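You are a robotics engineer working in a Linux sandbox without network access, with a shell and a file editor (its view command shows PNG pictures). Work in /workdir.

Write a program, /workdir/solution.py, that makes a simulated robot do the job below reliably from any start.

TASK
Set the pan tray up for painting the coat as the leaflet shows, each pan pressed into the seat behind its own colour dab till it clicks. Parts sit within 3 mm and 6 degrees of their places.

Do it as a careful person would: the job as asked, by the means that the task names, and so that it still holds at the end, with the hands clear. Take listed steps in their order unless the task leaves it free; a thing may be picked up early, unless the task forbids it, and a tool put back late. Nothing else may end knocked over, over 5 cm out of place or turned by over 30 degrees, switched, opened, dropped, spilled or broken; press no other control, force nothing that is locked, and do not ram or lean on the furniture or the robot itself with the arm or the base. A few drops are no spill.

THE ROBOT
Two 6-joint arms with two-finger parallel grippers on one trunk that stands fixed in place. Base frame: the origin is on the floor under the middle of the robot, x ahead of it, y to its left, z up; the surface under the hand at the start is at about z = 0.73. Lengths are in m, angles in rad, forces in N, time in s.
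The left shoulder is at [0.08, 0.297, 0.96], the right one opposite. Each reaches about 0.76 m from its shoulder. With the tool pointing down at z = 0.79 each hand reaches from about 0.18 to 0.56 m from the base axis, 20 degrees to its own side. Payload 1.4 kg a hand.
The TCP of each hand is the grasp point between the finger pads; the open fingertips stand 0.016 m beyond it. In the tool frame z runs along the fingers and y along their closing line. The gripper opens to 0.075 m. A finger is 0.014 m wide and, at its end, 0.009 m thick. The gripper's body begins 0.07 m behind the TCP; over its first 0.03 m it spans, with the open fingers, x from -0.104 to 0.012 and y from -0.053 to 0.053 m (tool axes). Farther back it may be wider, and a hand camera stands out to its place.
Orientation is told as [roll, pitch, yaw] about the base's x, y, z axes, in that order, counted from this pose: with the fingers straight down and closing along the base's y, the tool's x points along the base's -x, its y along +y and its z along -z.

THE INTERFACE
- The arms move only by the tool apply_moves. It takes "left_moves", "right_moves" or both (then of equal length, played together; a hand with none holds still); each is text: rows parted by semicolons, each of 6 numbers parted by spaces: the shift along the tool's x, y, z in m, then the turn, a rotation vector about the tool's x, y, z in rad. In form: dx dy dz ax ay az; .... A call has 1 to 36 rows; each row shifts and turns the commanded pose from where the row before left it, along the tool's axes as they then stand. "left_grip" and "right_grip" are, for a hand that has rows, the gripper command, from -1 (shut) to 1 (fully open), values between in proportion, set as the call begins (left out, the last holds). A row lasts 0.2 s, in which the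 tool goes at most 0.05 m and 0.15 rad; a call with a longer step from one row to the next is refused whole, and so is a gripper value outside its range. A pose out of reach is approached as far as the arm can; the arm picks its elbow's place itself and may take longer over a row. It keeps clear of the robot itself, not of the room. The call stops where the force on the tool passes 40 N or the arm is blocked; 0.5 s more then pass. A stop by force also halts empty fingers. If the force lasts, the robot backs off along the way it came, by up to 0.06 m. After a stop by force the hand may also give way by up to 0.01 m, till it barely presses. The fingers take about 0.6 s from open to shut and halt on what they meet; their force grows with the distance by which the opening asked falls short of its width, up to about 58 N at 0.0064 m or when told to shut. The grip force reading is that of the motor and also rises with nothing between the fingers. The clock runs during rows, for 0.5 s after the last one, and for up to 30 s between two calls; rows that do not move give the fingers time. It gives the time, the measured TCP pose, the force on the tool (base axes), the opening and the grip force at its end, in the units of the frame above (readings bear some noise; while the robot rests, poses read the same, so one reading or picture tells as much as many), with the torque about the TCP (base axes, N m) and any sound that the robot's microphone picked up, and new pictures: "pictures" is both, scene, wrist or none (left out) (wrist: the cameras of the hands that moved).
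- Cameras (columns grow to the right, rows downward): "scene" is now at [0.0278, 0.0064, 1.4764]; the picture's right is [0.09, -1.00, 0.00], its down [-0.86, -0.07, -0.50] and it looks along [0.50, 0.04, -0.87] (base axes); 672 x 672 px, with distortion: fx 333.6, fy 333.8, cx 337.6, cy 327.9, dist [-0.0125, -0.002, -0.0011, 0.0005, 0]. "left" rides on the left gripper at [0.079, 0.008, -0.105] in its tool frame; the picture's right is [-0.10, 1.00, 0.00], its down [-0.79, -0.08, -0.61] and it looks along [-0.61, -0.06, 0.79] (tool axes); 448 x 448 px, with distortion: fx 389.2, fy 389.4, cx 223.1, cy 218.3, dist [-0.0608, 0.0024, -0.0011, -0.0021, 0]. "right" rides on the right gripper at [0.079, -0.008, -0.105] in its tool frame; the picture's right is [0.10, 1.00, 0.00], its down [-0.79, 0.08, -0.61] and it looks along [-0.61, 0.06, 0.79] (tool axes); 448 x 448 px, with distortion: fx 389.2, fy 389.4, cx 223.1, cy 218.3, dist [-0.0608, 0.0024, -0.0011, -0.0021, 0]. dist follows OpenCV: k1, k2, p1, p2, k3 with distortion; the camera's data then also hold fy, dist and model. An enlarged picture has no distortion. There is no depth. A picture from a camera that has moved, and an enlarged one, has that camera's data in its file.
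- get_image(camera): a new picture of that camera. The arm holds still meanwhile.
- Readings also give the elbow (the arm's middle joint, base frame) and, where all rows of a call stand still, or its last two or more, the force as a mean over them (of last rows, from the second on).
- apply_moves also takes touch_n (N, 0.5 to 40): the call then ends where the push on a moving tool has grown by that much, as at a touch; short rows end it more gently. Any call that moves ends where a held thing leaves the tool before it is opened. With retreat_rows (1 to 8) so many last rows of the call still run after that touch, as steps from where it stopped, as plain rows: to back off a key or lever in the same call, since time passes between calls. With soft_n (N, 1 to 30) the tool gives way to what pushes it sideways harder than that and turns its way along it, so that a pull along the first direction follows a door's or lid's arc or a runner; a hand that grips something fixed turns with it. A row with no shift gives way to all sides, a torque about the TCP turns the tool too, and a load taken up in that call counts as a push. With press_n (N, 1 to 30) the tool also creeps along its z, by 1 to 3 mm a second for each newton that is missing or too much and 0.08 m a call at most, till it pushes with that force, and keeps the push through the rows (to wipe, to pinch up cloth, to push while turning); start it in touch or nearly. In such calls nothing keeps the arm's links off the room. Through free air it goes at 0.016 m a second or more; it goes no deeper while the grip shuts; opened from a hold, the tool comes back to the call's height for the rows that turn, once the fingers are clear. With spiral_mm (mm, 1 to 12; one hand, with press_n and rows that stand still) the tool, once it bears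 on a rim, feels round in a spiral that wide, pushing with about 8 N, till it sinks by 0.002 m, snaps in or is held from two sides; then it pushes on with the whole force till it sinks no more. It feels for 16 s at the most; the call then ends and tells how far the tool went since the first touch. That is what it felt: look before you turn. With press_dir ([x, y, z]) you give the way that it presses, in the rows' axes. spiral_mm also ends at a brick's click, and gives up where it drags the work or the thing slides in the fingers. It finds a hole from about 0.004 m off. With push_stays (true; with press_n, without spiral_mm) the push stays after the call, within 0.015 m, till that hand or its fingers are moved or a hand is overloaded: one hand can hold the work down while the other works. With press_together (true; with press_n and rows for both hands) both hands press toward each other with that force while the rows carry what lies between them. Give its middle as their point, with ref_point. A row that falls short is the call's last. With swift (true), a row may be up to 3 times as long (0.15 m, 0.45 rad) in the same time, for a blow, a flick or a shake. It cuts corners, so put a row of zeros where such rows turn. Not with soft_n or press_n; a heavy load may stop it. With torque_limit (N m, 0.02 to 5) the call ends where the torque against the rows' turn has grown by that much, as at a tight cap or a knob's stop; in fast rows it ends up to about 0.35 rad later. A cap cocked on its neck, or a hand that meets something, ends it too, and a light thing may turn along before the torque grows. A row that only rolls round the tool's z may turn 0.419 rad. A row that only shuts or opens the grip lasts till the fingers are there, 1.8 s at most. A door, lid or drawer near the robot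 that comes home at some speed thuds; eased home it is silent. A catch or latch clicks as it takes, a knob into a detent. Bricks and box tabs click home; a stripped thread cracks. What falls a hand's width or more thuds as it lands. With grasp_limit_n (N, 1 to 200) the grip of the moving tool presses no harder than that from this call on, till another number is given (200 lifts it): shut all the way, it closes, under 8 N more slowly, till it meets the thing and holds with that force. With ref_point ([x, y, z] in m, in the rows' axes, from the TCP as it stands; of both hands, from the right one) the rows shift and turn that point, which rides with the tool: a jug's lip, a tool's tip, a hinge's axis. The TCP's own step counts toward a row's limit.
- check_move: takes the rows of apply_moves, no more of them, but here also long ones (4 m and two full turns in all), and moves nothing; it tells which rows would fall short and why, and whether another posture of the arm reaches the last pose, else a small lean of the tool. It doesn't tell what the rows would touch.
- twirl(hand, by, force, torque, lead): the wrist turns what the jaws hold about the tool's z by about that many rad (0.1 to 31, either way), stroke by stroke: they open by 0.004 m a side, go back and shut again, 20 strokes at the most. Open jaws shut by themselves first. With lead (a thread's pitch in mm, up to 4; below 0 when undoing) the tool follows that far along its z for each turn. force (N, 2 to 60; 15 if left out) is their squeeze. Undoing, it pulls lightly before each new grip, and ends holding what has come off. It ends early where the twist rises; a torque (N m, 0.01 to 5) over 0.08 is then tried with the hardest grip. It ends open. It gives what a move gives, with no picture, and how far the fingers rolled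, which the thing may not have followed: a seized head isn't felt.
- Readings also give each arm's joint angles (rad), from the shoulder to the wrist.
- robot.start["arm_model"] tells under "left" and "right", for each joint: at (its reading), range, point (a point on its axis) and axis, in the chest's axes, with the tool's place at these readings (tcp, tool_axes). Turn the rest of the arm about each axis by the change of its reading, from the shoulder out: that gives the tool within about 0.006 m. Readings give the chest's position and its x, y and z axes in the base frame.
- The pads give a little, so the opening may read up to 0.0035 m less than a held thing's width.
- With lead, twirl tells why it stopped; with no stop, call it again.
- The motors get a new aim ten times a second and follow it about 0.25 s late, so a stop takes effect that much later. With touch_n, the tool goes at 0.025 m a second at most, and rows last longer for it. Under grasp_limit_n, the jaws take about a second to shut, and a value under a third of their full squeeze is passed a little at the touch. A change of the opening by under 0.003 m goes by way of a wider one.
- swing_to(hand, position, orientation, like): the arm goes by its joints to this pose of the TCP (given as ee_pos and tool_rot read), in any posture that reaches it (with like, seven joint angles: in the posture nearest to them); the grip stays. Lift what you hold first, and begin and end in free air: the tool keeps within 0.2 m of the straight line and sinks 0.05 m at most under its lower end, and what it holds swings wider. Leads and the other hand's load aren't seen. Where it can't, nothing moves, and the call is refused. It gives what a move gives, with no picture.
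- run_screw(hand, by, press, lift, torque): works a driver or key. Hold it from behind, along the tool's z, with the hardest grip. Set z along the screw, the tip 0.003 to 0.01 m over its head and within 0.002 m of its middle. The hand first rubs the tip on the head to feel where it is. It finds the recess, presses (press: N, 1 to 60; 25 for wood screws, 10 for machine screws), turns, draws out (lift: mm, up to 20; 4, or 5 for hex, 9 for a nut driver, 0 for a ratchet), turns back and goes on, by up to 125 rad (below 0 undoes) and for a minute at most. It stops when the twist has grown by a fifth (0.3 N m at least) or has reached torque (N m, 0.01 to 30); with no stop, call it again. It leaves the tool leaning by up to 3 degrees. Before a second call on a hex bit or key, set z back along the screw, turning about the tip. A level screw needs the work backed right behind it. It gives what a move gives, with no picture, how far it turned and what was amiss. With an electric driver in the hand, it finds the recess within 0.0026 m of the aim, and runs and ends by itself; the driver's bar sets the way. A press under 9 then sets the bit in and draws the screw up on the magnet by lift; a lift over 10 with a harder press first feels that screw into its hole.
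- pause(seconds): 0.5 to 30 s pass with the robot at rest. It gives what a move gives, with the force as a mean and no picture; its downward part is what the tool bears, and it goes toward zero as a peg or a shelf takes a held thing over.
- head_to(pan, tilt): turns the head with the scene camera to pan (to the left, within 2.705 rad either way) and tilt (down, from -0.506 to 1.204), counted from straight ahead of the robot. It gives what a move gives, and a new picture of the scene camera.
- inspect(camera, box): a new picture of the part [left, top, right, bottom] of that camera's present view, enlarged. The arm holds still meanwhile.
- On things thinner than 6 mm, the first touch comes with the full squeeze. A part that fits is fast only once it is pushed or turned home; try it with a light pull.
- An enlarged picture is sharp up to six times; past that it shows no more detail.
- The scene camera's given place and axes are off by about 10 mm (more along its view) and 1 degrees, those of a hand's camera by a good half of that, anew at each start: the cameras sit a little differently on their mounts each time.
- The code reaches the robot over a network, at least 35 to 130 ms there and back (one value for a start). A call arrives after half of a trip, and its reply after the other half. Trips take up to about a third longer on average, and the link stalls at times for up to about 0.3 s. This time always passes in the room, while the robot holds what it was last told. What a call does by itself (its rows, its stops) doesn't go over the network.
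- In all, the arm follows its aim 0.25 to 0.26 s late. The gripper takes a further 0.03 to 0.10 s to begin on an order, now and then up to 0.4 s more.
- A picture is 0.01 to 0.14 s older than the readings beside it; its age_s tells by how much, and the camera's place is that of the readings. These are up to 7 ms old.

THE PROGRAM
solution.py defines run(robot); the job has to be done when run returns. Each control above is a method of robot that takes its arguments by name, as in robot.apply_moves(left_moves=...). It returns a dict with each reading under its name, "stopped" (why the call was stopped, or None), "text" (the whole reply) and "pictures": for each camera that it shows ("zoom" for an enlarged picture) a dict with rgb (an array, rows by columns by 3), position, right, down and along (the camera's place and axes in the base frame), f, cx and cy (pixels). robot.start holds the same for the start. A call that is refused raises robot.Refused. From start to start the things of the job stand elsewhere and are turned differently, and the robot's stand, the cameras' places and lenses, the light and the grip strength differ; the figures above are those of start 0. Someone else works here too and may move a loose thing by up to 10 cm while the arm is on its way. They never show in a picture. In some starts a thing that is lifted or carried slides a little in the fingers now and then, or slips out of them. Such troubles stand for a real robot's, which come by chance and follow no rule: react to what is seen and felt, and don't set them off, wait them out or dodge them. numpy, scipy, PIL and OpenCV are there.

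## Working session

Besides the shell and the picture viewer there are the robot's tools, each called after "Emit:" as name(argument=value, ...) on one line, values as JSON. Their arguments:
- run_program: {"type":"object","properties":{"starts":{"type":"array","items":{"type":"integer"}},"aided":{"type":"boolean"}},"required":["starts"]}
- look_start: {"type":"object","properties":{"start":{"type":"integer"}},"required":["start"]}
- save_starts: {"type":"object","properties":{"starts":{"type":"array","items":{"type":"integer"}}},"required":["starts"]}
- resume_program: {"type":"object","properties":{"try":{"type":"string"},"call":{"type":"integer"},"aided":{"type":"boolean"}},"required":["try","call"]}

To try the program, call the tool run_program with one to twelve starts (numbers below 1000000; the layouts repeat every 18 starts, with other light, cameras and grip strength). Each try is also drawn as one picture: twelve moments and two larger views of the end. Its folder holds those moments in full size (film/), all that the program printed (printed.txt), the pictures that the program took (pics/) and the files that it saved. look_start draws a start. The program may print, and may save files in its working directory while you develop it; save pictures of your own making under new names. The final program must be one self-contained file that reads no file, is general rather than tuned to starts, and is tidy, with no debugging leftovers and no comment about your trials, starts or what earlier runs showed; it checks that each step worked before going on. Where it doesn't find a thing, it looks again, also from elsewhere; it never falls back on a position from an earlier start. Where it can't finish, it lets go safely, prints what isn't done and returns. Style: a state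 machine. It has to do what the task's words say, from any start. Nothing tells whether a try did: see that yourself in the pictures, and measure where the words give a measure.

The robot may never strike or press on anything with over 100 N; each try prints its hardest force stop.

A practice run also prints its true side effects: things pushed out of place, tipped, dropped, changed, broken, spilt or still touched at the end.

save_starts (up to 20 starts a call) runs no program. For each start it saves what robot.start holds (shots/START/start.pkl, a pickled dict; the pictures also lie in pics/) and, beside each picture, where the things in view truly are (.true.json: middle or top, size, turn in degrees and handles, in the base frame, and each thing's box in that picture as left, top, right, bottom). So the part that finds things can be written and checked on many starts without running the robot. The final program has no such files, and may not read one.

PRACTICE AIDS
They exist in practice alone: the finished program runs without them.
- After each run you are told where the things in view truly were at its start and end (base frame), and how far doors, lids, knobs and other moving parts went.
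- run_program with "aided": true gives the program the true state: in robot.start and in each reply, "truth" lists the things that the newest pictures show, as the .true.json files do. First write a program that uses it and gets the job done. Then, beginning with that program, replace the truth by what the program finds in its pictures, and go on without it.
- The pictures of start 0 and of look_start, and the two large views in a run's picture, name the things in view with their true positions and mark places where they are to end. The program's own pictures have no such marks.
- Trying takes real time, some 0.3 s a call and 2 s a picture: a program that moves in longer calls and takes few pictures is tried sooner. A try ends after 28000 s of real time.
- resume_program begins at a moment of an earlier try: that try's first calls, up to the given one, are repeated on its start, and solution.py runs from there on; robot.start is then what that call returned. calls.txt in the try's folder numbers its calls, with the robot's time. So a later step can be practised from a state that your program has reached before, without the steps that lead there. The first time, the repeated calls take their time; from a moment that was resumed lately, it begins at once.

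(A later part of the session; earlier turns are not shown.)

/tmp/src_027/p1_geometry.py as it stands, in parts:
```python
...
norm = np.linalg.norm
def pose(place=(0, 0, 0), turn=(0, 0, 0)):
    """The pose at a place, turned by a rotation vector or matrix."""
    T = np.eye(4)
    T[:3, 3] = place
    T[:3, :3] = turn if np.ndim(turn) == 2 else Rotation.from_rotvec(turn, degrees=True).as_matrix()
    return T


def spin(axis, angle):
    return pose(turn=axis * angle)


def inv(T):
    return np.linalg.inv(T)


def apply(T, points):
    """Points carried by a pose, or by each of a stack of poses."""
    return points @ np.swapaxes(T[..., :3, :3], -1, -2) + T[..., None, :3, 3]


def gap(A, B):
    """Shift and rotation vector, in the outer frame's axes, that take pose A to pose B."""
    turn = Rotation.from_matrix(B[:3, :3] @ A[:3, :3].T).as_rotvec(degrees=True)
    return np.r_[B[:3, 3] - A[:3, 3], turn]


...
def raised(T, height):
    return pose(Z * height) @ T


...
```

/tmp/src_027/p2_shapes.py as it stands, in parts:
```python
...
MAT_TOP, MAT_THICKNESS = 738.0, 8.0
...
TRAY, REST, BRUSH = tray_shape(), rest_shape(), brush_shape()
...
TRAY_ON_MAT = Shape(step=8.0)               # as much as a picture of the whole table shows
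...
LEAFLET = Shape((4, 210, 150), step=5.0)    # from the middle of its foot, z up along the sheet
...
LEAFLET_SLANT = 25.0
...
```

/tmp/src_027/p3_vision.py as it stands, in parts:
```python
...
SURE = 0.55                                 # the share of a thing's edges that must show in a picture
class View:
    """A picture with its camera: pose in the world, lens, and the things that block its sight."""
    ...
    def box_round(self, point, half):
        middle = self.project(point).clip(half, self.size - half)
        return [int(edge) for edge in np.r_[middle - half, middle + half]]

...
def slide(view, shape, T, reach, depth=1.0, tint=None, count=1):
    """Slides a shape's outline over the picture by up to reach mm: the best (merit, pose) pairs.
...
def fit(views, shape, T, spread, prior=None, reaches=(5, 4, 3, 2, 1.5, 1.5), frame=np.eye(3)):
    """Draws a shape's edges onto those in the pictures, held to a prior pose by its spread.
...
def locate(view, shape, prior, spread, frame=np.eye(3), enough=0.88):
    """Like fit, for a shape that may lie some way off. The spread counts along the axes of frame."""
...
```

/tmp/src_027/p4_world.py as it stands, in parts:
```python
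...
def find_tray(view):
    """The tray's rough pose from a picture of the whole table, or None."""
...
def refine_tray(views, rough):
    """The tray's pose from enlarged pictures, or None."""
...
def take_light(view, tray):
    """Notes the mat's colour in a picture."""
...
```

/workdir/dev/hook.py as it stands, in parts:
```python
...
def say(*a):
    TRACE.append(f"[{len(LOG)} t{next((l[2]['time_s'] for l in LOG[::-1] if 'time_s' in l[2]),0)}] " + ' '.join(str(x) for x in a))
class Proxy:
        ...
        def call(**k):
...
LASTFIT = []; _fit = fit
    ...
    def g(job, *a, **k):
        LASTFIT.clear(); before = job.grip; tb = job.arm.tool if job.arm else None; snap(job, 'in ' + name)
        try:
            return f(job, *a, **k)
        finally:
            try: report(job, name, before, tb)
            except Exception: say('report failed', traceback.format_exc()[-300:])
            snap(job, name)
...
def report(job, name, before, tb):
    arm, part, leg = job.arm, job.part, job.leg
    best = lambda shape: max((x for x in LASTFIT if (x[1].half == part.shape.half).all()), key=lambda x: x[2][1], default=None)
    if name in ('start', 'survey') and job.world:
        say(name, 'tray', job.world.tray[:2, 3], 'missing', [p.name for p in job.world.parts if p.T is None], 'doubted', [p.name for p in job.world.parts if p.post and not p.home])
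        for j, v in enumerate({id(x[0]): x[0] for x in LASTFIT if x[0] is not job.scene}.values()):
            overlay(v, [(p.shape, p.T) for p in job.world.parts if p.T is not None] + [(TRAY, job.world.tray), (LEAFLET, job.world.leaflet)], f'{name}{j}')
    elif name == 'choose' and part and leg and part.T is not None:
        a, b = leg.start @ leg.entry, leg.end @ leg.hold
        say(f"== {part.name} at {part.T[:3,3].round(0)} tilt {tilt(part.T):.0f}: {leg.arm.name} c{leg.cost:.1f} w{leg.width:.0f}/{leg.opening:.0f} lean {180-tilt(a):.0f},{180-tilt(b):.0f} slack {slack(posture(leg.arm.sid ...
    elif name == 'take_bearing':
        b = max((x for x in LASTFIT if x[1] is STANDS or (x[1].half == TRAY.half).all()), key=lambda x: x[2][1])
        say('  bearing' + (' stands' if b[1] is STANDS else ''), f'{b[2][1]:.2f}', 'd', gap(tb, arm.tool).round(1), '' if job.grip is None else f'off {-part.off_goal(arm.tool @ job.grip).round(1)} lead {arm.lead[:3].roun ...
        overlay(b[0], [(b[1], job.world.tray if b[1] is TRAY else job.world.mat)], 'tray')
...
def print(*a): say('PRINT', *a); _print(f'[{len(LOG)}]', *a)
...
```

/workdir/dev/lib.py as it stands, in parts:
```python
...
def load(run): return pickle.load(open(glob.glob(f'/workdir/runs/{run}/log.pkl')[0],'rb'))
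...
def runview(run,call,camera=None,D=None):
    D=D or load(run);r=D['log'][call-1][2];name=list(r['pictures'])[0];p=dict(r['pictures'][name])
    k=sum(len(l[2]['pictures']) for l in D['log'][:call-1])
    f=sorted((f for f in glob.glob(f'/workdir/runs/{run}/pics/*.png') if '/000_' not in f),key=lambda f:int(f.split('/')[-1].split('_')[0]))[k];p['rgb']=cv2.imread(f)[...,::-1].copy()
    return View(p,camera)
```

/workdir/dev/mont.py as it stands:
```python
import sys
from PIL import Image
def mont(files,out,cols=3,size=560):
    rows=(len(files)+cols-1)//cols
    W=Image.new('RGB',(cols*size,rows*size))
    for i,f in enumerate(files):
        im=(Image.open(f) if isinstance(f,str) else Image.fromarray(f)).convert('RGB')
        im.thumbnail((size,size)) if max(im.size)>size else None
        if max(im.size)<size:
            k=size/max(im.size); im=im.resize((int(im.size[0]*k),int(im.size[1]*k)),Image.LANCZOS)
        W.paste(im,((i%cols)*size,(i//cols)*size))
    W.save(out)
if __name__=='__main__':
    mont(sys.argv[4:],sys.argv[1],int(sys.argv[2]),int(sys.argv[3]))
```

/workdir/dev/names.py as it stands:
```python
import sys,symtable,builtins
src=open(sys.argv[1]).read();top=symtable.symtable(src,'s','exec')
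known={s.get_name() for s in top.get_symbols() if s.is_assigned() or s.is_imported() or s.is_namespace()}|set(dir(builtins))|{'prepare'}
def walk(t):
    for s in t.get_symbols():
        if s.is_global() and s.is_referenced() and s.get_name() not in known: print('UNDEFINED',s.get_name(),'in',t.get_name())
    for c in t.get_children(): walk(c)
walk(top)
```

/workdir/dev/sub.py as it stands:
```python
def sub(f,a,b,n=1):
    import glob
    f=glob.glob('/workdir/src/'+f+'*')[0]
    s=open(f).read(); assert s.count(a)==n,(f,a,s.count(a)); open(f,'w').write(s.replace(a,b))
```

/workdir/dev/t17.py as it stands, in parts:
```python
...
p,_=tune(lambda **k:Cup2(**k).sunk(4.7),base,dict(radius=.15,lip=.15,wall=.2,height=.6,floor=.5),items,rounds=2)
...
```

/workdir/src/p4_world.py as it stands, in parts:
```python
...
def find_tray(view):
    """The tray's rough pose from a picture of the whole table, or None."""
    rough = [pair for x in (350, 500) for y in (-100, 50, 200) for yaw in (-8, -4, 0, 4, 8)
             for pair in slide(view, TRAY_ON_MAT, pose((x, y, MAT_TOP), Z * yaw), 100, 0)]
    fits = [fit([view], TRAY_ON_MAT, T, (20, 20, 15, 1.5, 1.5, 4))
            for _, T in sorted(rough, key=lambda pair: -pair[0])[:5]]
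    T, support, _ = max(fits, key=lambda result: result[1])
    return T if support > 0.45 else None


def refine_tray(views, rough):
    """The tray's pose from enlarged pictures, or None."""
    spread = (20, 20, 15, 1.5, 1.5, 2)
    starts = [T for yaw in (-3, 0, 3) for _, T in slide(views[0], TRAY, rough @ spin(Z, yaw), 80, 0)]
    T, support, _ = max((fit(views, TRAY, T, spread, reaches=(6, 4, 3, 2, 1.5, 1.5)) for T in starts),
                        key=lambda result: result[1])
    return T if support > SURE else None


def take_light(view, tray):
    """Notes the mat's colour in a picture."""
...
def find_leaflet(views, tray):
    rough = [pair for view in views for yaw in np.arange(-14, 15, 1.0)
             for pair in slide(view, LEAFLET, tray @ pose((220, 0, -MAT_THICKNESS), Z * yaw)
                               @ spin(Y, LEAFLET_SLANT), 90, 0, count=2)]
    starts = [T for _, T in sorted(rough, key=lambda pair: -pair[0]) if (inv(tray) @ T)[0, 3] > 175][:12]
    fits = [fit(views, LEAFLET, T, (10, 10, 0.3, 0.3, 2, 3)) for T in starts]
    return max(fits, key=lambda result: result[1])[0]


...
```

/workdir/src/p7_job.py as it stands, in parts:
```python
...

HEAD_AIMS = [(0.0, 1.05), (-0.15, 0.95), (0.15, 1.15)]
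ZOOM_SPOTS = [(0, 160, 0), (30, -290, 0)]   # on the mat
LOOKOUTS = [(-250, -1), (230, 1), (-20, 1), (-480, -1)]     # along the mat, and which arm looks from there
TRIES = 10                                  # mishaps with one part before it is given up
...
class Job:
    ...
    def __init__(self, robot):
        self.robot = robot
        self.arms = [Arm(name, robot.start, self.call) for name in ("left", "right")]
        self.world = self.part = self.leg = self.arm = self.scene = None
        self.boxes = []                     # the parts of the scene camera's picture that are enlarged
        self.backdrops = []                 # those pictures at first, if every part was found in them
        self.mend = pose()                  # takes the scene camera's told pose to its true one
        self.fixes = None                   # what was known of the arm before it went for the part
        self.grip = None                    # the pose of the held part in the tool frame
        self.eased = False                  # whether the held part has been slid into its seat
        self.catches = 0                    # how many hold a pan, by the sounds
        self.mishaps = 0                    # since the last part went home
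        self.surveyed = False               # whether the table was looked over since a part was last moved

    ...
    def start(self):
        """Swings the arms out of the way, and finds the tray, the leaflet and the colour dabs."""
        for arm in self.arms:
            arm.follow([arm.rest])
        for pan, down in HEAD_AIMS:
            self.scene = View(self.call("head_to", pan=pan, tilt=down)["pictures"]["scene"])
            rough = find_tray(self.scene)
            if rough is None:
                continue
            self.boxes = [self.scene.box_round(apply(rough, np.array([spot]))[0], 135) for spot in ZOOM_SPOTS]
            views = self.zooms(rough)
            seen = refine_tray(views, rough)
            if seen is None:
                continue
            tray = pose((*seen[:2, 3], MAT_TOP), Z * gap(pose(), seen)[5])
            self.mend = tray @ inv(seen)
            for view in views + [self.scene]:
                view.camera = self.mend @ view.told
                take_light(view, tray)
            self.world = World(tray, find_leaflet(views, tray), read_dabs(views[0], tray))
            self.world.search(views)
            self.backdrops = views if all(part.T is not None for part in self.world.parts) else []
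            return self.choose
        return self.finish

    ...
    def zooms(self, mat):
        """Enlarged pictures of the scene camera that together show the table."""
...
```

View /tmp/a.png

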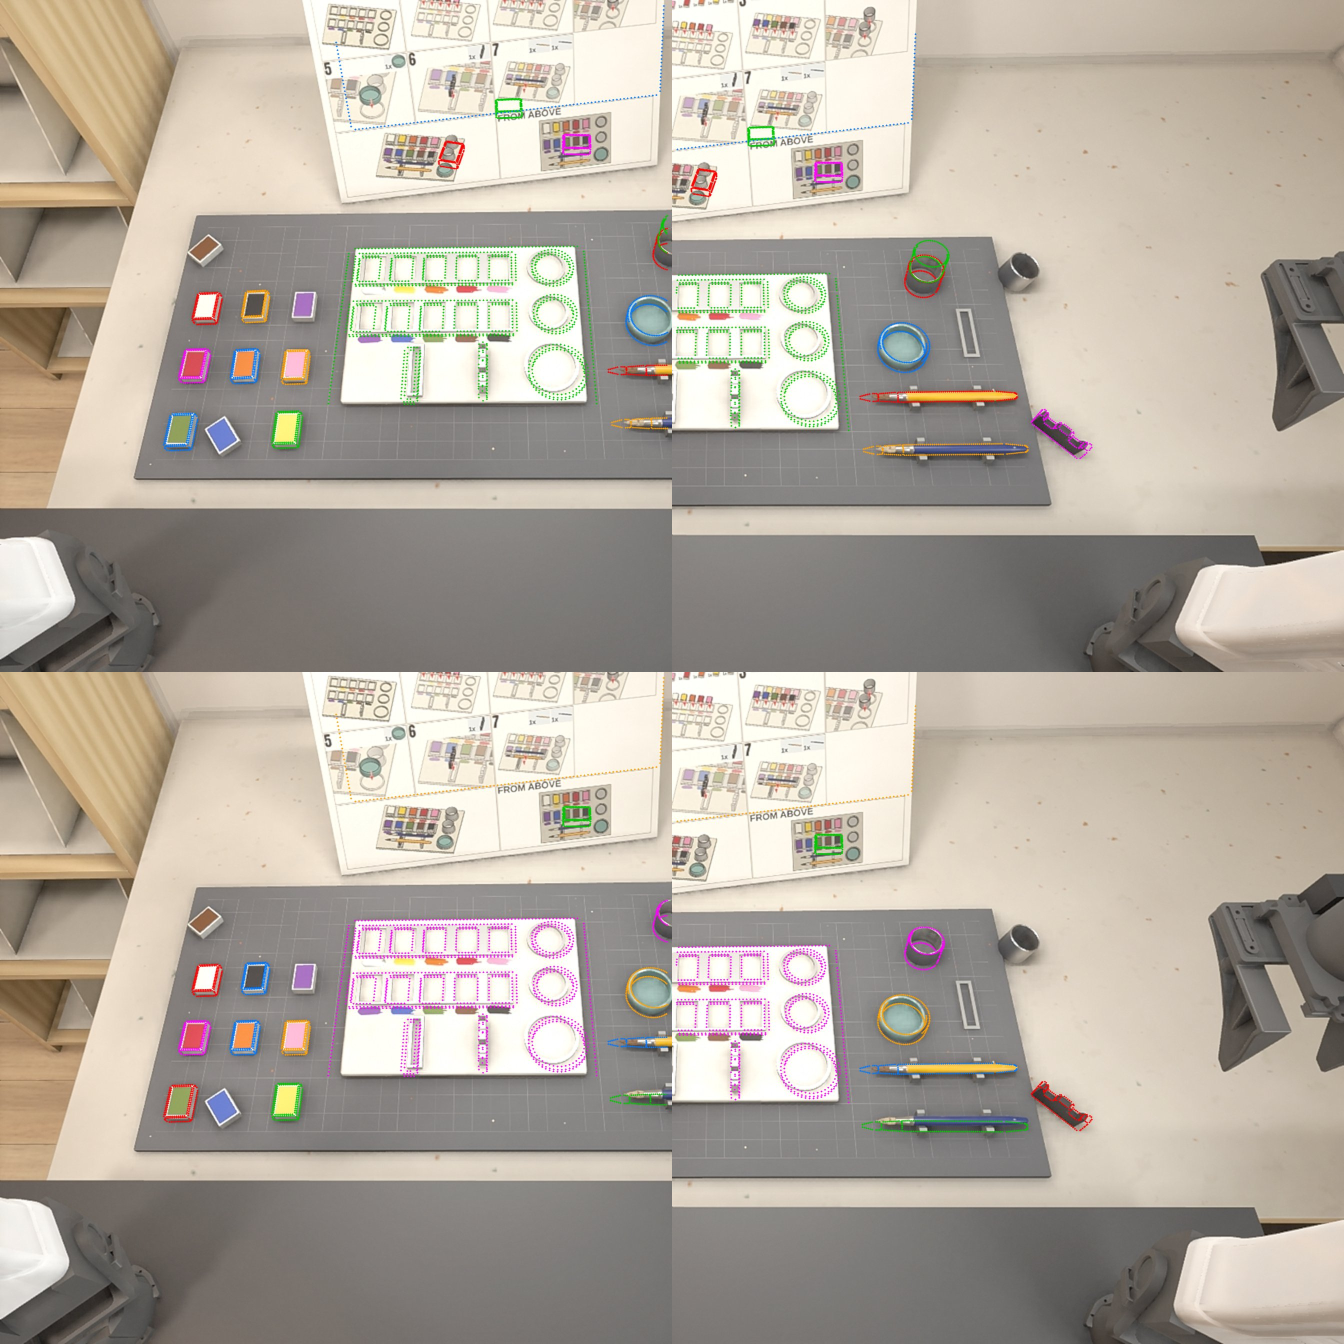

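```bash
cd /workdir/dev; cat > t67.py <<'EOF'
from lib import *
def first(run):
    D=load(run)
    ks=[k+1 for k,l in enumerate(D['log'][:12]) if l[0] in('head_to','inspect')][:3]
    return [runview(run,k,None,D) for k in ks]
if __name__=='__main__':
  for run in sys.argv[1:] or [d.split('/')[-1] for d in sorted(glob.glob('/workdir/runs/02[78]_*'))]:
    scene,*views=first(run)
    rough=find_tray(scene)
    spread = (20, 20, 15, 1.5, 1.5, 2)
    starts = [T for yaw in (-3, 0, 3) for _, T in slide(views[0], TRAY, rough @ spin(Z, yaw), 80, 0)]
    fits=[fit(views, TRAY, T, spread, reaches=(6, 4, 3, 2, 1.5, 1.5)) for T in starts]
    print(run,'rough',gap(pose(),rough).round(1),'->',gap(pose(),max(fits,key=lambda f:f[1])[0]).round(1),[round(f[1],2) for f in fits])
EOF
OMP_NUM_THREADS=1 python3 t67.py
```

```text
027_start100 rough [493.9 -16.4 739.2  -0.1  -0.7   0. ] -> [494.7 -16.6 740.5  -0.2   0.2  -0.1] [np.float64(0.75), np.float64(0.96), np.float64(0.87)]
027_start101 rough [523.9  23.3 727.6  -0.6  -0.2   0.3] -> [525.1  22.7 726.9  -1.6   0.1   0.4] [np.float64(0.78), np.float64(0.81), np.float64(0.82)]
027_start102 rough [344.1  30.3 728.1  -0.1   1.2   0.2] -> [343.1  29.9 729.2  -0.3   1.2   0.1] [np.float64(0.93), np.float64(0.93), np.float64(0.89)]
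027_start103 rough [373.6  -6.4 760.6   0.3  -3.7   0.5] -> [379.5  76.4 764.3  -0.1  -2.1  -0.1] [np.float64(0.44), np.float64(0.47), np.float64(0.42)]
027_start104 rough [445.9  77.7 731.5  -0.6  -1.3  -2. ] -> [438.5  80.  744.6   1.   -0.   -0.8] [np.float64(0.81), np.float64(0.94), np.float64(0.94)]
027_start105 rough [563.3  37.7 733.6   1.1  -1.   -0.5] -> [564.4  37.4 734.8   1.   -0.2  -0.6] [np.float64(0.77), np.float64(0.96), np.float64(0.87)]
027_start106 rough [446.6 -26.  747.6   0.5  -0.4  -0.9] -> [447.  -26.  749.5   0.4   0.4  -1. ] [np.float64(0.73), np.float64(0.95), np.float64(0.9)]
027_start107 rough [445.5 -15.3 730.   -0.5  -0.3   0.8] -> [446.3 -15.5 731.   -0.6   0.5   0.7] [np.float64(0.77), np.float64(0.95), np.float64(0.9)]
027_start108 rough [356.2  38.5 734.5  -0.6  -1.6   1.4] -> [435.9  40.7 735.3  -1.1  -1.7   1.3] [np.float64(0.78), np.float64(0.82), np.float64(0.75)]
027_start14 rough [424.9 135.8 750.4  -0.2   1.8  -0.8] -> [431.4  72.5 737.1  -0.1   0.5  -0.7] [np.float64(0.68), np.float64(0.95), np.float64(0.71)]
028_start109 rough [549.3  43.4 735.8   0.8   0.   -0.5] -> [552.1  42.7 734.9   0.9   0.6  -0.4] [np.float64(0.75), np.float64(0.78), np.float64(0.94)]
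028_start110 rough [488.5 111.9 737.6  -0.9   0.3  -0.3] -> [489.8 111.5 737.8  -1.    0.9  -0.3] [np.float64(0.78), np.float64(0.96), np.float64(0.79)]
028_start111 rough [557.7  80.4 733.6  -0.6  -1.1   0.2] -> [559.3  79.7 733.4  -0.6  -0.4   0.2] [np.float64(0.82), np.float64(0.96), np.float64(0.95)]
028_start112 rough [564.7 -19.8 738.7   0.1  -1.2   0.3] -> [566.5 -20.3 738.9   0.   -0.3   0.2] [np.float64(0.76), np.float64(0.96), np.float64(0.84)]
028_start113 rough [561.8 107.2 744.    0.9  -0.9   0.2] -> [561.7 106.2 744.5   0.7  -1.7  -0.1] [np.float64(0.79), np.float64(0.82), np.float64(0.79)]
028_start114 rough [490.9 103.  739.5   0.6  -0.4   0.8] -> [492.1 102.6 740.1   0.5   0.2   0.8] [np.float64(0.8), np.float64(0.95), np.float64(0.79)]
028_start115 rough [362.  -18.7 756.1  -1.8  -1.   -0.4] -> [372.    5.5 756.2  -2.6   4.1  -1. ] [np.float64(0.54), np.float64(0.59), np.float64(0.58)]
028_start116 rough [462.1 -25.  726.1   0.1  -0.8  -0.5] -> [462.7 -25.3 727.6   0.1   0.2  -0.6] [np.float64(0.89), np.float64(0.95), np.float64(0.95)]
028_start117 rough [453.1  82.2 720.4  -0.4  -0.3   0.7] -> [453.8  81.9 721.8  -0.4   0.4   0.8] [np.float64(0.76), np.float64(0.94), np.float64(0.87)]
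028_start118 rough [486.7  -5.1 751.8   0.6  -0.8   1. ] -> [487.1  -5.2 753.8   0.4  -0.    0.9] [np.float64(0.75), np.float64(0.95), np.float64(0.89)]
028_start119 rough [548.9  17.4 722.7  -0.6  -0.6   0.5] -> [550.1  17.1 723.9  -0.8   0.2   0.3] [np.float64(0.76), np.float64(0.96), np.float64(0.83)]
028_start123 rough [531.9  24.6 731.9  -0.3   1.7   0.6] -> [539.6  29.7 721.9  -0.4   1.4   0.4] [np.float64(0.82), np.float64(0.96), np.float64(0.96)]
```

```bash
cd /workdir/dev; cat > t68.py <<'EOF'
from t67 import *
def find_tray2(view):
    rough = [pair for x in (350, 500) for y in (-100, 50, 200) for z in (-16,0,16) for yaw in range(-8,9,2)
             for pair in slide(view, TRAY_ON_MAT, pose((x, y, MAT_TOP+z), Z * yaw), 100, 0)]
    fits = [fit([view], TRAY_ON_MAT, T, (20, 20, 15, 1.5, 1.5, 4))
            for _, T in sorted(rough, key=lambda pair: -pair[0])[:30]]
    return fits
def refine2(views, rough):
    spread = (20, 20, 15, 1.5, 1.5, 2)
    starts = [T for yaw in (-2, 0, 2) for z in (-12,0,12) for _, T in slide(views[0], TRAY, raised(rough,z) @ spin(Z, yaw), 80, 0)]
    return [fit(views, TRAY, T, spread, reaches=(6, 4, 3, 2, 1.5, 1.5)) for T in starts]
runs=[d.split('/')[-1] for d in sorted(glob.glob('/workdir/runs/02[78]_*'))]
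for run in runs[int(sys.argv[1])::2]:
    scene,*views=first(run);t=time.time()
    fits=find_tray2(scene);k=int(np.argmax([f[1] for f in fits]));rough=fits[k][0]
    other=max([f[1] for f in fits if norm(gap(f[0],rough)[:3])>15],default=0);t1=time.time()
    f2=refine2(views,rough);b=max(f2,key=lambda f:f[1])
    print(run,k,f'{fits[k][1]:.2f}/{other:.2f}',gap(pose(),rough).round(1),'->',gap(pose(),b[0]).round(1),np.array([f[1] for f in f2]),round(t1-t,1),round(time.time()-t1,1),flush=True)
EOF
export OMP_NUM_THREADS=1; python3 t68.py 0 > /tmp/a.txt & python3 t68.py 1 > /tmp/b.txt; wait; sort /tmp/a.txt /tmp/b.txt
```

```text
027_start100 27 0.96/0.68 [493.9 -16.4 739.1  -0.   -0.7   0. ] -> [494.6 -16.6 740.5  -0.2   0.2  -0.1] [0.76 0.93 0.93 0.96 0.96 0.96 0.9  0.95 0.95] 1.8 2.5
027_start101 26 0.94/0.83 [524.1  23.3 727.5  -0.6  -0.1   0.3] -> [525.4  22.9 728.1  -0.8   0.5   0.2] [0.78 0.83 0.82 0.95 0.82 0.82 0.83 0.88 0.88] 2.1 2.6
027_start102 5 0.75/0.52 [344.1  30.3 728.1  -0.1   1.2   0.2] -> [342.7  30.  729.9  -0.2   1.2   0.2] [0.93 0.93 0.76 0.93 0.93 0.93 0.93 0.93 0.93] 2.7 2.6
027_start103 1 0.72/0.68 [369.2  60.1 771.8   0.1  -1.5   0.4] -> [394.1  87.1 743.7   1.   -0.8   1.6] [0.61 0.58 0.54 0.64 0.58 0.56 0.65 0.58 0.47] 2.6 2.2
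027_start104 8 0.94/0.74 [438.   80.4 743.    0.9  -0.8  -0.9] -> [438.3  80.  744.9   1.1  -0.   -0.8] [0.94 0.94 0.94 0.94 0.94 0.85 0.94 0.94 0.93] 2.8 2.7
027_start105 4 0.92/0.82 [563.3  37.7 733.6   1.   -1.   -0.5] -> [564.4  37.4 734.8   1.   -0.2  -0.6] [0.96 0.79 0.77 0.96 0.96 0.96 0.96 0.96 0.91] 2.7 2.4
027_start106 24 0.92/0.71 [446.7 -26.  747.6   0.5  -0.4  -0.9] -> [447.  -26.  749.5   0.4   0.4  -1. ] [0.74 0.85 0.91 0.95 0.95 0.95 0.92 0.95 0.95] 2.7 2.4
027_start107 11 0.94/0.71 [447.1 -15.2 730.   -0.6   0.1   0.4] -> [446.3 -15.5 731.   -0.6   0.5   0.7] [0.77 0.78 0.79 0.95 0.95 0.95 0.95 0.95 0.95] 2.8 2.5
027_start108 7 0.96/0.71 [436.4  40.8 735.2  -0.8  -0.6   1.4] -> [436.7  40.4 736.6  -0.9   0.3   1.4] [0.95 0.95 0.95 0.95 0.95 0.95 0.95 0.95 0.93] 2.4 2.5
027_start14 6 0.93/0.68 [430.4  72.8 736.2  -0.2  -0.3  -0.8] -> [431.6  72.6 736.8  -0.1   0.5  -0.7] [0.8  0.95 0.79 0.95 0.95 0.95 0.95 0.94 0.82] 2.6 2.5
028_start109 2 0.91/0.73 [549.3  43.4 735.8   0.8   0.   -0.5] -> [550.7  43.  736.8   0.7   0.8  -0.6] [0.96 0.78 0.81 0.96 0.78 0.96 0.96 0.96 0.96] 2.8 2.7
028_start110 13 0.98/0.69 [488.5 111.9 737.5  -0.9   0.3  -0.3] -> [489.8 111.5 737.7  -1.    0.9  -0.3] [0.96 0.96 0.8  0.96 0.96 0.96 0.96 0.96 0.86] 2.6 2.7
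028_start111 8 0.95/0.87 [557.7  80.4 733.5  -0.6  -1.1   0.2] -> [559.6  79.7 733.   -0.6  -0.4   0.2] [0.96 0.96 0.92 0.96 0.96 0.96 0.96 0.96 0.96] 2.6 2.5
028_start112 9 0.93/0.72 [564.8 -19.8 738.6   0.1  -1.2   0.3] -> [566.3 -20.2 739.1   0.   -0.3   0.2] [0.96 0.79 0.96 0.96 0.96 0.96 0.96 0.96 0.96] 2.6 2.7
028_start113 11 0.94/0.83 [561.7 107.2 744.    0.9  -0.9   0.2] -> [563.9 106.4 743.5   0.9  -0.5   0.3] [0.79 0.79 0.82 0.81 0.82 0.82 0.81 0.85 0.82] 2.5 2.3
028_start114 21 0.94/0.69 [490.9 103.  739.5   0.6  -0.4   0.8] -> [492.  102.6 740.2   0.6   0.2   0.8] [0.95 0.94 0.82 0.95 0.95 0.83 0.95 0.95 0.95] 2.6 2.5
028_start115 7 0.70/0.69 [362.  -18.7 756.1  -1.8  -1.   -0.4] -> [390.3   4.1 722.7  -1.7   1.5  -0.4] [0.68 0.59 0.53 0.7  0.59 0.6  0.66 0.66 0.57] 2.3 2.3
028_start116 18 0.92/0.61 [462.1 -25.  726.1   0.1  -0.8  -0.5] -> [463.5 -25.6 726.3   0.    0.1  -0.6] [0.95 0.95 0.84 0.95 0.95 0.84 0.95 0.95 0.95] 2.5 2.3
028_start117 2 0.95/0.87 [453.1  82.2 720.4  -0.4  -0.3   0.7] -> [453.9  81.8 721.7  -0.4   0.4   0.8] [0.85 0.93 0.8  0.94 0.94 0.94 0.94 0.94 0.94] 2.3 2.3
028_start118 4 0.93/0.75 [486.7  -5.1 751.9   0.6  -0.8   1. ] -> [487.2  -5.2 753.6   0.4  -0.    0.9] [0.95 0.93 0.95 0.95 0.95 0.95 0.88 0.95 0.95] 2.4 2.4
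028_start119 3 0.89/0.79 [548.9  17.4 722.7  -0.6  -0.6   0.5] -> [550.3  17.1 723.6  -0.8   0.1   0.3] [0.96 0.75 0.85 0.96 0.96 0.96 0.96 0.96 0.96] 2.2 2.3
028_start123 4 0.94/0.77 [538.1  30.2 721.2  -0.2   0.6   0.6] -> [539.7  29.7 721.7  -0.4   1.4   0.4] [0.77 0.81 0.82 0.96 0.83 0.96 0.96 0.96 0.96] 2.6 2.4
```

```bash
cd /workdir/dev; cat > t68.py <<'EOF'
from t67 import *
def refine2(views, rough):
    spread = (20, 20, 15, 1.5, 1.5, 2)
    sight=rough[:3,3]-views[0].camera[:3,3]
    place=rough[:3,3]+sight*(MAT_TOP-rough[2,3])/sight[2]
    starts = [pair for yaw in range(-8,9,2) for z in range(-30,31,10) for pair in slide(views[0], TRAY, pose(place+sight*z/sight[2],Z*yaw), 90, 0)]
    starts.sort(key=lambda p:-p[0]);out=[]
    for m,T in starts[:5]:
        T=locate(views[0],TRAY,T,(3,3,8,1.2,1.2,1),enough=0.92)[0]
        out.append(fit(views,TRAY,T,spread))
    return out
runs=[d.split('/')[-1] for d in sorted(glob.glob('/workdir/runs/02[78]_*'))]
for run in runs[int(sys.argv[1])::2]:
    scene,*views=first(run);t=time.time()
    rough=find_tray(scene);t1=time.time()
    f2=refine2(views,rough);b=max(f2,key=lambda f:f[1])
    print(run,gap(pose(),rough).round(1),'->',gap(pose(),b[0]).round(1),np.array([f[1] for f in f2]),round(t1-t,1),round(time.time()-t1,1),flush=True)
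EOF
export OMP_NUM_THREADS=1; python3 t68.py 0 > /tmp/a.txt & python3 t68.py 1 > /tmp/b.txt; wait; sort /tmp/a.txt /tmp/b.txt
```

```text
027_start100 [493.9 -16.4 739.2  -0.1  -0.7   0. ] -> [494.7 -16.6 740.4  -0.2   0.2  -0.1] [0.95 0.95 0.95 0.95 0.95] 0.5 3.8
027_start101 [523.9  23.3 727.6  -0.6  -0.2   0.3] -> [525.4  22.9 728.1  -0.8   0.5   0.2] [0.95 0.95 0.95 0.95 0.95] 0.4 4.5
027_start102 [344.1  30.3 728.1  -0.1   1.2   0.2] -> [342.4  30.1 730.7  -0.1   1.3   0.2] [0.93 0.93 0.93 0.93 0.93] 0.4 2.6
027_start103 [373.6  -6.4 760.6   0.3  -3.7   0.5] -> [410.2  90.4 718.6   0.3  -0.2   0.5] [0.94 0.94 0.94 0.94 0.94] 0.4 4.1
027_start104 [445.9  77.7 731.5  -0.6  -1.3  -2. ] -> [438.4  80.  744.7   1.   -0.   -0.8] [0.94 0.94 0.94 0.94 0.94] 0.4 2.8
027_start105 [563.3  37.7 733.6   1.1  -1.   -0.5] -> [564.4  37.4 734.8   1.   -0.2  -0.6] [0.96 0.96 0.96 0.96 0.96] 0.5 3.5
027_start106 [446.6 -26.  747.6   0.5  -0.4  -0.9] -> [447.1 -26.  749.5   0.4   0.4  -1. ] [0.95 0.95 0.95 0.95 0.95] 0.6 2.9
027_start107 [445.5 -15.3 730.   -0.5  -0.3   0.8] -> [446.3 -15.5 731.   -0.6   0.5   0.7] [0.95 0.95 0.95 0.95 0.95] 0.5 2.8
027_start108 [356.2  38.5 734.5  -0.6  -1.6   1.4] -> [436.6  40.4 736.9  -0.9   0.3   1.4] [0.95 0.95 0.95 0.95 0.95] 0.5 4.1
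027_start14 [424.9 135.8 750.4  -0.2   1.8  -0.8] -> [431.4  72.5 737.   -0.1   0.5  -0.7] [0.95 0.95 0.95 0.95 0.95] 0.5 4.0
028_start109 [549.3  43.4 735.8   0.8   0.   -0.5] -> [550.5  43.  737.1   0.7   0.9  -0.6] [0.96 0.96 0.96 0.96 0.96] 0.5 3.5
028_start110 [488.5 111.9 737.6  -0.9   0.3  -0.3] -> [489.8 111.5 737.8  -1.    0.9  -0.3] [0.96 0.96 0.96 0.96 0.96] 0.6 3.2
028_start111 [557.7  80.4 733.6  -0.6  -1.1   0.2] -> [559.4  79.7 733.3  -0.6  -0.4   0.2] [0.96 0.96 0.96 0.96 0.96] 0.5 2.6
028_start112 [564.7 -19.8 738.7   0.1  -1.2   0.3] -> [566.5 -20.3 738.9   0.   -0.3   0.2] [0.96 0.96 0.96 0.96 0.96] 0.3 3.0
028_start113 [561.8 107.2 744.    0.9  -0.9   0.2] -> [564.  106.4 743.7   0.9  -0.3   0.2] [0.93 0.93 0.93 0.93 0.83] 0.5 4.8
028_start114 [490.9 103.  739.5   0.6  -0.4   0.8] -> [492.1 102.6 740.    0.5   0.2   0.8] [0.95 0.95 0.95 0.95 0.95] 0.5 2.9
028_start115 [362.  -18.7 756.1  -1.8  -1.   -0.4] -> [401.7   5.9 703.1  -1.7   0.9  -0.3] [0.92 0.91 0.92 0.92 0.92] 0.6 8.5
028_start116 [462.1 -25.  726.1   0.1  -0.8  -0.5] -> [462.9 -25.4 727.3   0.1   0.2  -0.6] [0.95 0.96 0.95 0.96 0.95] 0.6 2.9
028_start117 [453.1  82.2 720.4  -0.4  -0.3   0.7] -> [453.8  81.9 721.8  -0.4   0.4   0.8] [0.94 0.94 0.94 0.94 0.94] 0.6 4.0
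028_start118 [486.7  -5.1 751.8   0.6  -0.8   1. ] -> [487.1  -5.2 753.7   0.4  -0.    0.9] [0.95 0.95 0.95 0.95 0.95] 0.6 3.0
028_start119 [548.9  17.4 722.7  -0.6  -0.6   0.5] -> [550.1  17.1 723.9  -0.8   0.2   0.3] [0.96 0.96 0.96 0.96 0.96] 0.5 2.9
028_start123 [531.9  24.6 731.9  -0.3   1.7   0.6] -> [539.6  29.7 721.8  -0.4   1.4   0.4] [0.96 0.96 0.96 0.96 0.96] 0.7 3.1
```

```bash
cd /workdir/dev; python3 - <<'EOF'
from sub import sub
sub('p4', '''def refine_tray(views, rough):
    """The tray's pose from enlarged pictures, or None."""
    spread = (20, 20, 15, 1.5, 1.5, 2)
    starts = [T for yaw in (-3, 0, 3) for _, T in slide(views[0], TRAY, rough @ spin(Z, yaw), 80, 0)]
    T, support, _ = max((fit(views, TRAY, T, spread, reaches=(6, 4, 3, 2, 1.5, 1.5)) for T in starts),
                        key=lambda result: result[1])
    return T if support > SURE else None
''', '''def refine_tray(views, rough):
    """The tray's pose and its support, from enlarged pictures."""
    sight = rough[:3, 3] - views[0].camera[:3, 3]
    places = [rough[:3, 3] + sight * (MAT_TOP + height - rough[2, 3]) / sight[2] for height in range(-40, 41, 10)]
    starts = [pair for place in places for yaw in range(-8, 9, 2)
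              for pair in slide(views[0], TRAY, pose(place, Z * yaw), 110, 0)]
    near = [locate(views[0], TRAY, T, (3, 3, 8, 1.2, 1.2, 1), enough=0.92)[0]
            for _, T in sorted(starts, key=lambda pair: -pair[0])[:5]]
    return max((fit(views, TRAY, T, (20, 20, 15, 1.5, 1.5, 2))[:2] for T in near), key=lambda result: result[1])
''')
sub('p4', '''    """The tray's rough pose from a picture of the whole table, or None."""''', '''    """The tray's rough pose from a picture of the whole table."""''')
sub('p4', '''    T, support, _ = max(fits, key=lambda result: result[1])
    return T if support > 0.45 else None
''', '''    return max(fits, key=lambda result: result[1])[0]
''')
sub('p7', '''        for pan, down in HEAD_AIMS:
            self.scene = View(self.call("head_to", pan=pan, tilt=down)["pictures"]["scene"])
            rough = find_tray(self.scene)
            if rough is None:
                continue
            self.boxes = [self.scene.box_round(apply(rough, np.array([spot]))[0], 135) for spot in ZOOM_SPOTS]
            views = self.zooms(rough)
            seen = refine_tray(views, rough)
            if seen is None:
                continue
            tray = pose((*seen[:2, 3], MAT_TOP), Z * gap(pose(), seen)[5])
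            self.mend = tray @ inv(seen)
            for view in views + [self.scene]:
                view.camera = self.mend @ view.told
                take_light(view, tray)
            self.world''', '''        for pan, down, least in HEAD_AIMS:
            scene = View(self.call("head_to", pan=pan, tilt=down)["pictures"]["scene"])
            rough = find_tray(scene)
            self.boxes = [scene.box_round(spot, 135) for spot in apply(rough, ZOOM_SPOTS)]
            seen, support = refine_tray(self.zooms(rough), rough)
            if support < least:
                continue
            self.boxes = [scene.box_round(spot, 135) for spot in apply(seen, ZOOM_SPOTS)]
            tray = pose((*seen[:2, 3], MAT_TOP), Z * gap(pose(), seen)[5])
            self.mend = tray @ inv(seen)
            views = self.zooms(tray)
            self.world''')
sub('p7', '''HEAD_AIMS = [(0.0, 1.05), (-0.15, 0.95), (0.15, 1.15)]
ZOOM_SPOTS = [(0, 160, 0), (30, -290, 0)]   # on the mat
''', '''# The head's pan and tilt, and the share of the tray's edges that must show from there.
HEAD_AIMS = [(0.0, 1.05, 0.86), (-0.15, 0.95, 0.8), (0.15, 1.15, 0.75), (0.0, 1.0, SURE)]
ZOOM_SPOTS = np.array([(0, 160, 0), (30, -290, 0)])         # on the mat
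''')
sub('p7', "self.world = self.part = self.leg = self.arm = self.scene = None", "self.world = self.part = self.leg = self.arm = None")
s=open('hook.py').read()
s=s.replace("for x in LASTFIT if x[0] is not job.scene}.values()):","for x in LASTFIT if x[1] is not TRAY_ON_MAT and (name != 'start' or x[1] is not TRAY)}.values()):")
s=s.replace("say(name, 'tray', job.world.tray[:2, 3],","say(name, 'tray', job.world.tray[:2, 3], f'{max(x[2][1] for x in LASTFIT if x[1] is TRAY):.2f}', 'leaflet ' + str(sorted({round(float(x[2][1]), 2) for x in LASTFIT if x[1] is LEAFLET})[::-1][:3]) if name == 'start' else '',")
open('hook.py','w').write(s)
EOF
grep -n "scene" ../src/*.py | grep -v '"""' ; cat > t69.py <<'EOF'
from t67 import *
runs=[d.split('/')[-1] for d in sorted(glob.glob('/workdir/runs/02[78]_*'))]
for run in runs[int(sys.argv[1])::2]:
    scene,*views=first(run)
    seen,sup=refine_tray(views,find_tray(scene))
    tray = pose((*seen[:2, 3], MAT_TOP), Z * gap(pose(), seen)[5]);mend=tray@inv(seen)
    for v in views: v.camera=mend@v.told;take_light(v,tray)
    pickle.dump((views,tray),open(f'/tmp/first_{run}.pkl','wb'))
    rough = [pair for view in views for yaw in np.arange(-14, 15, 1.0)
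             for pair in slide(view, LEAFLET, tray @ pose((220, 0, -MAT_THICKNESS), Z * yaw)
                               @ spin(Y, LEAFLET_SLANT), 90, 0, count=2)]
    starts = [T for _, T in sorted(rough, key=lambda pair: -pair[0]) if (inv(tray) @ T)[0, 3] > 175][:12]
    fits = sorted((fit(views, LEAFLET, T, (10, 10, 0.3, 0.3, 2, 3)) for T in starts),key=lambda f:-f[1])
    o=[]
    for f in fits:
        if all(norm(gap(f[0],g[0])[:3])>8 for g in o): o.append(f)
    print(run,round(sup,2),' | '.join(f"{f[1]:.2f} {gap(pose(),inv(tray)@f[0]@spin(Y,-25))[[0,1,4,5]].round(0)}" for f in o[:4]),flush=True)
EOF
export OMP_NUM_THREADS=1; python3 t69.py 0 > /tmp/a.txt & python3 t69.py 1 > /tmp/b.txt; wait; sort /tmp/a.txt /tmp/b.txt
```

```text
../src/p1_geometry.py:3:The scene camera finds the tray and the parts, a planner picks a hand and a hold for each part
../src/p7_job.py:25:        self.boxes = []                     # the parts of the scene camera's picture that are enlarged
../src/p7_job.py:27:        self.mend = pose()                  # takes the scene camera's told pose to its true one
../src/p7_job.py:67:            scene = View(self.call("head_to", pan=pan, tilt=down)["pictures"]["scene"])
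../src/p7_job.py:68:            rough = find_tray(scene)
../src/p7_job.py:69:            self.boxes = [scene.box_round(spot, 135) for spot in apply(rough, ZOOM_SPOTS)]
../src/p7_job.py:73:            self.boxes = [scene.box_round(spot, 135) for spot in apply(seen, ZOOM_SPOTS)]
../src/p7_job.py:375:            view = View(self.call("inspect", camera="scene", box=box)["pictures"]["zoom"])
027_start100 0.95 0.96 [223. -53.   1.  -1.] | 0.86 [223. -63.   1.  -1.] | 0.85 [223. -45.  -1.  -1.]
027_start101 0.95 0.96 [216.  -2.   0.  -1.] | 0.86 [216.   8.   1.  -1.]
027_start102 0.93 0.95 [222.  68.   1. -10.] | 0.78 [220.  58.  -0. -10.]
027_start103 0.94 0.93 [229. -16.   0.  10.] | 0.81 [228.  -7.  -1.  10.] | 0.64 [221. -21.   1.  14.]
027_start104 0.94 0.97 [197.  -6.   1.  -5.] | 0.87 [325. -28.   1.  -5.]
027_start105 0.96 0.95 [213.  31.   0.  -4.]
027_start106 0.95 0.96 [212. -80.   2.   6.] | 0.83 [ 354. -113.   -1.    5.] | 0.81 [211. -71.   1.   6.] | 0.75 [215. -88.   7.   8.]
027_start107 0.95 0.96 [226.  45.  -0. -12.] | 0.78 [224.  36.  -1. -11.]
027_start108 0.95 0.97 [221.   3.   0.   8.] | 0.86 [220.  12.   1.   8.]
027_start14 0.95 0.95 [197.  -6.   1.  -5.] | 0.91 [321. -26.  -1.  -5.]
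028_start109 0.96 0.96 [221.  -7.   0.  -3.] | 0.88 [221. -16.  -0.  -3.]
028_start110 0.96 0.96 [212. -16.   0.   1.] | 0.88 [349. -27.  -0.   1.] | 0.64 [206. -10.  -0.   3.]
028_start111 0.96 0.86 [210. -46.   1.   1.] | 0.76 [210. -37.   1.  -1.] | 0.57 [354.  69.  -0.   1.]
028_start112 0.96 0.95 [223. -55.  -0.  -4.]
028_start113 0.93 0.96 [212. -33.  -1.   4.] | 0.82 [360. -47.  -1.   4.] | 0.77 [207.  29.   1.   4.]
028_start114 0.95 0.96 [212.  28.  -0.  -9.] | 0.73 [348.  18.   2. -10.]
028_start115 0.92 0.96 [210. -46.   1.   8.] | 0.90 [338. -66.   1.   8.]
028_start116 0.96 0.96 [222.  49.   1.  10.] | 0.83 [221.  58.  -1.  10.]
028_start117 0.94 0.96 [212.  81.   1.  -4.] | 0.66 [343. 106.   0.  -4.]
028_start118 0.95 0.96 [223. -54.   0.  -1.] | 0.86 [223. -63.   1.  -1.]
028_start119 0.96 0.99 [212.  -1.   2.  -1.] | 0.86 [216. -11.  -0.  -1.] | 0.86 [216.   8.   1.  -1.] | 0.70 [357.  17.   1.  -1.]
028_start123 0.96 0.96 [213.  31.   0.  -4.] | 0.67 [359.  19.   0.  -5.]
```

```bash
cd /workdir; ls; wc -l src/*; cat build.sh; ls runs | tail -30
```

```text
__pycache__
build.sh
dev
pics
runs
shots
solution.py
src
start0
  222 src/p1_geometry.py
  121 src/p2_shapes.py
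  266 src/p3_vision.py
  319 src/p4_world.py
  243 src/p5_arm.py
  169 src/p6_plan.py
  508 src/p7_job.py
 1848 total
#!/bin/bash
# build.sh [final | extra-file]
cd /workdir
if [ "$1" = final ]; then cat src/p*.py > solution.py; else cat src/p*.py dev/hook.py $1 > solution.py; fi
OMP_NUM_THREADS=1 python3 solution.py && python3 dev/names.py solution.py && wc -l solution.py
024_start2
025_start11
025_start12
025_start13
025_start14
025_start17
025_start2
026_start14
027_start100
027_start101
027_start102
027_start103
027_start104
027_start105
027_start106
027_start107
027_start108
027_start14
028_start109
028_start110
028_start111
028_start112
028_start113
028_start114
028_start115
028_start116
028_start117
028_start118
028_start119
028_start123
```

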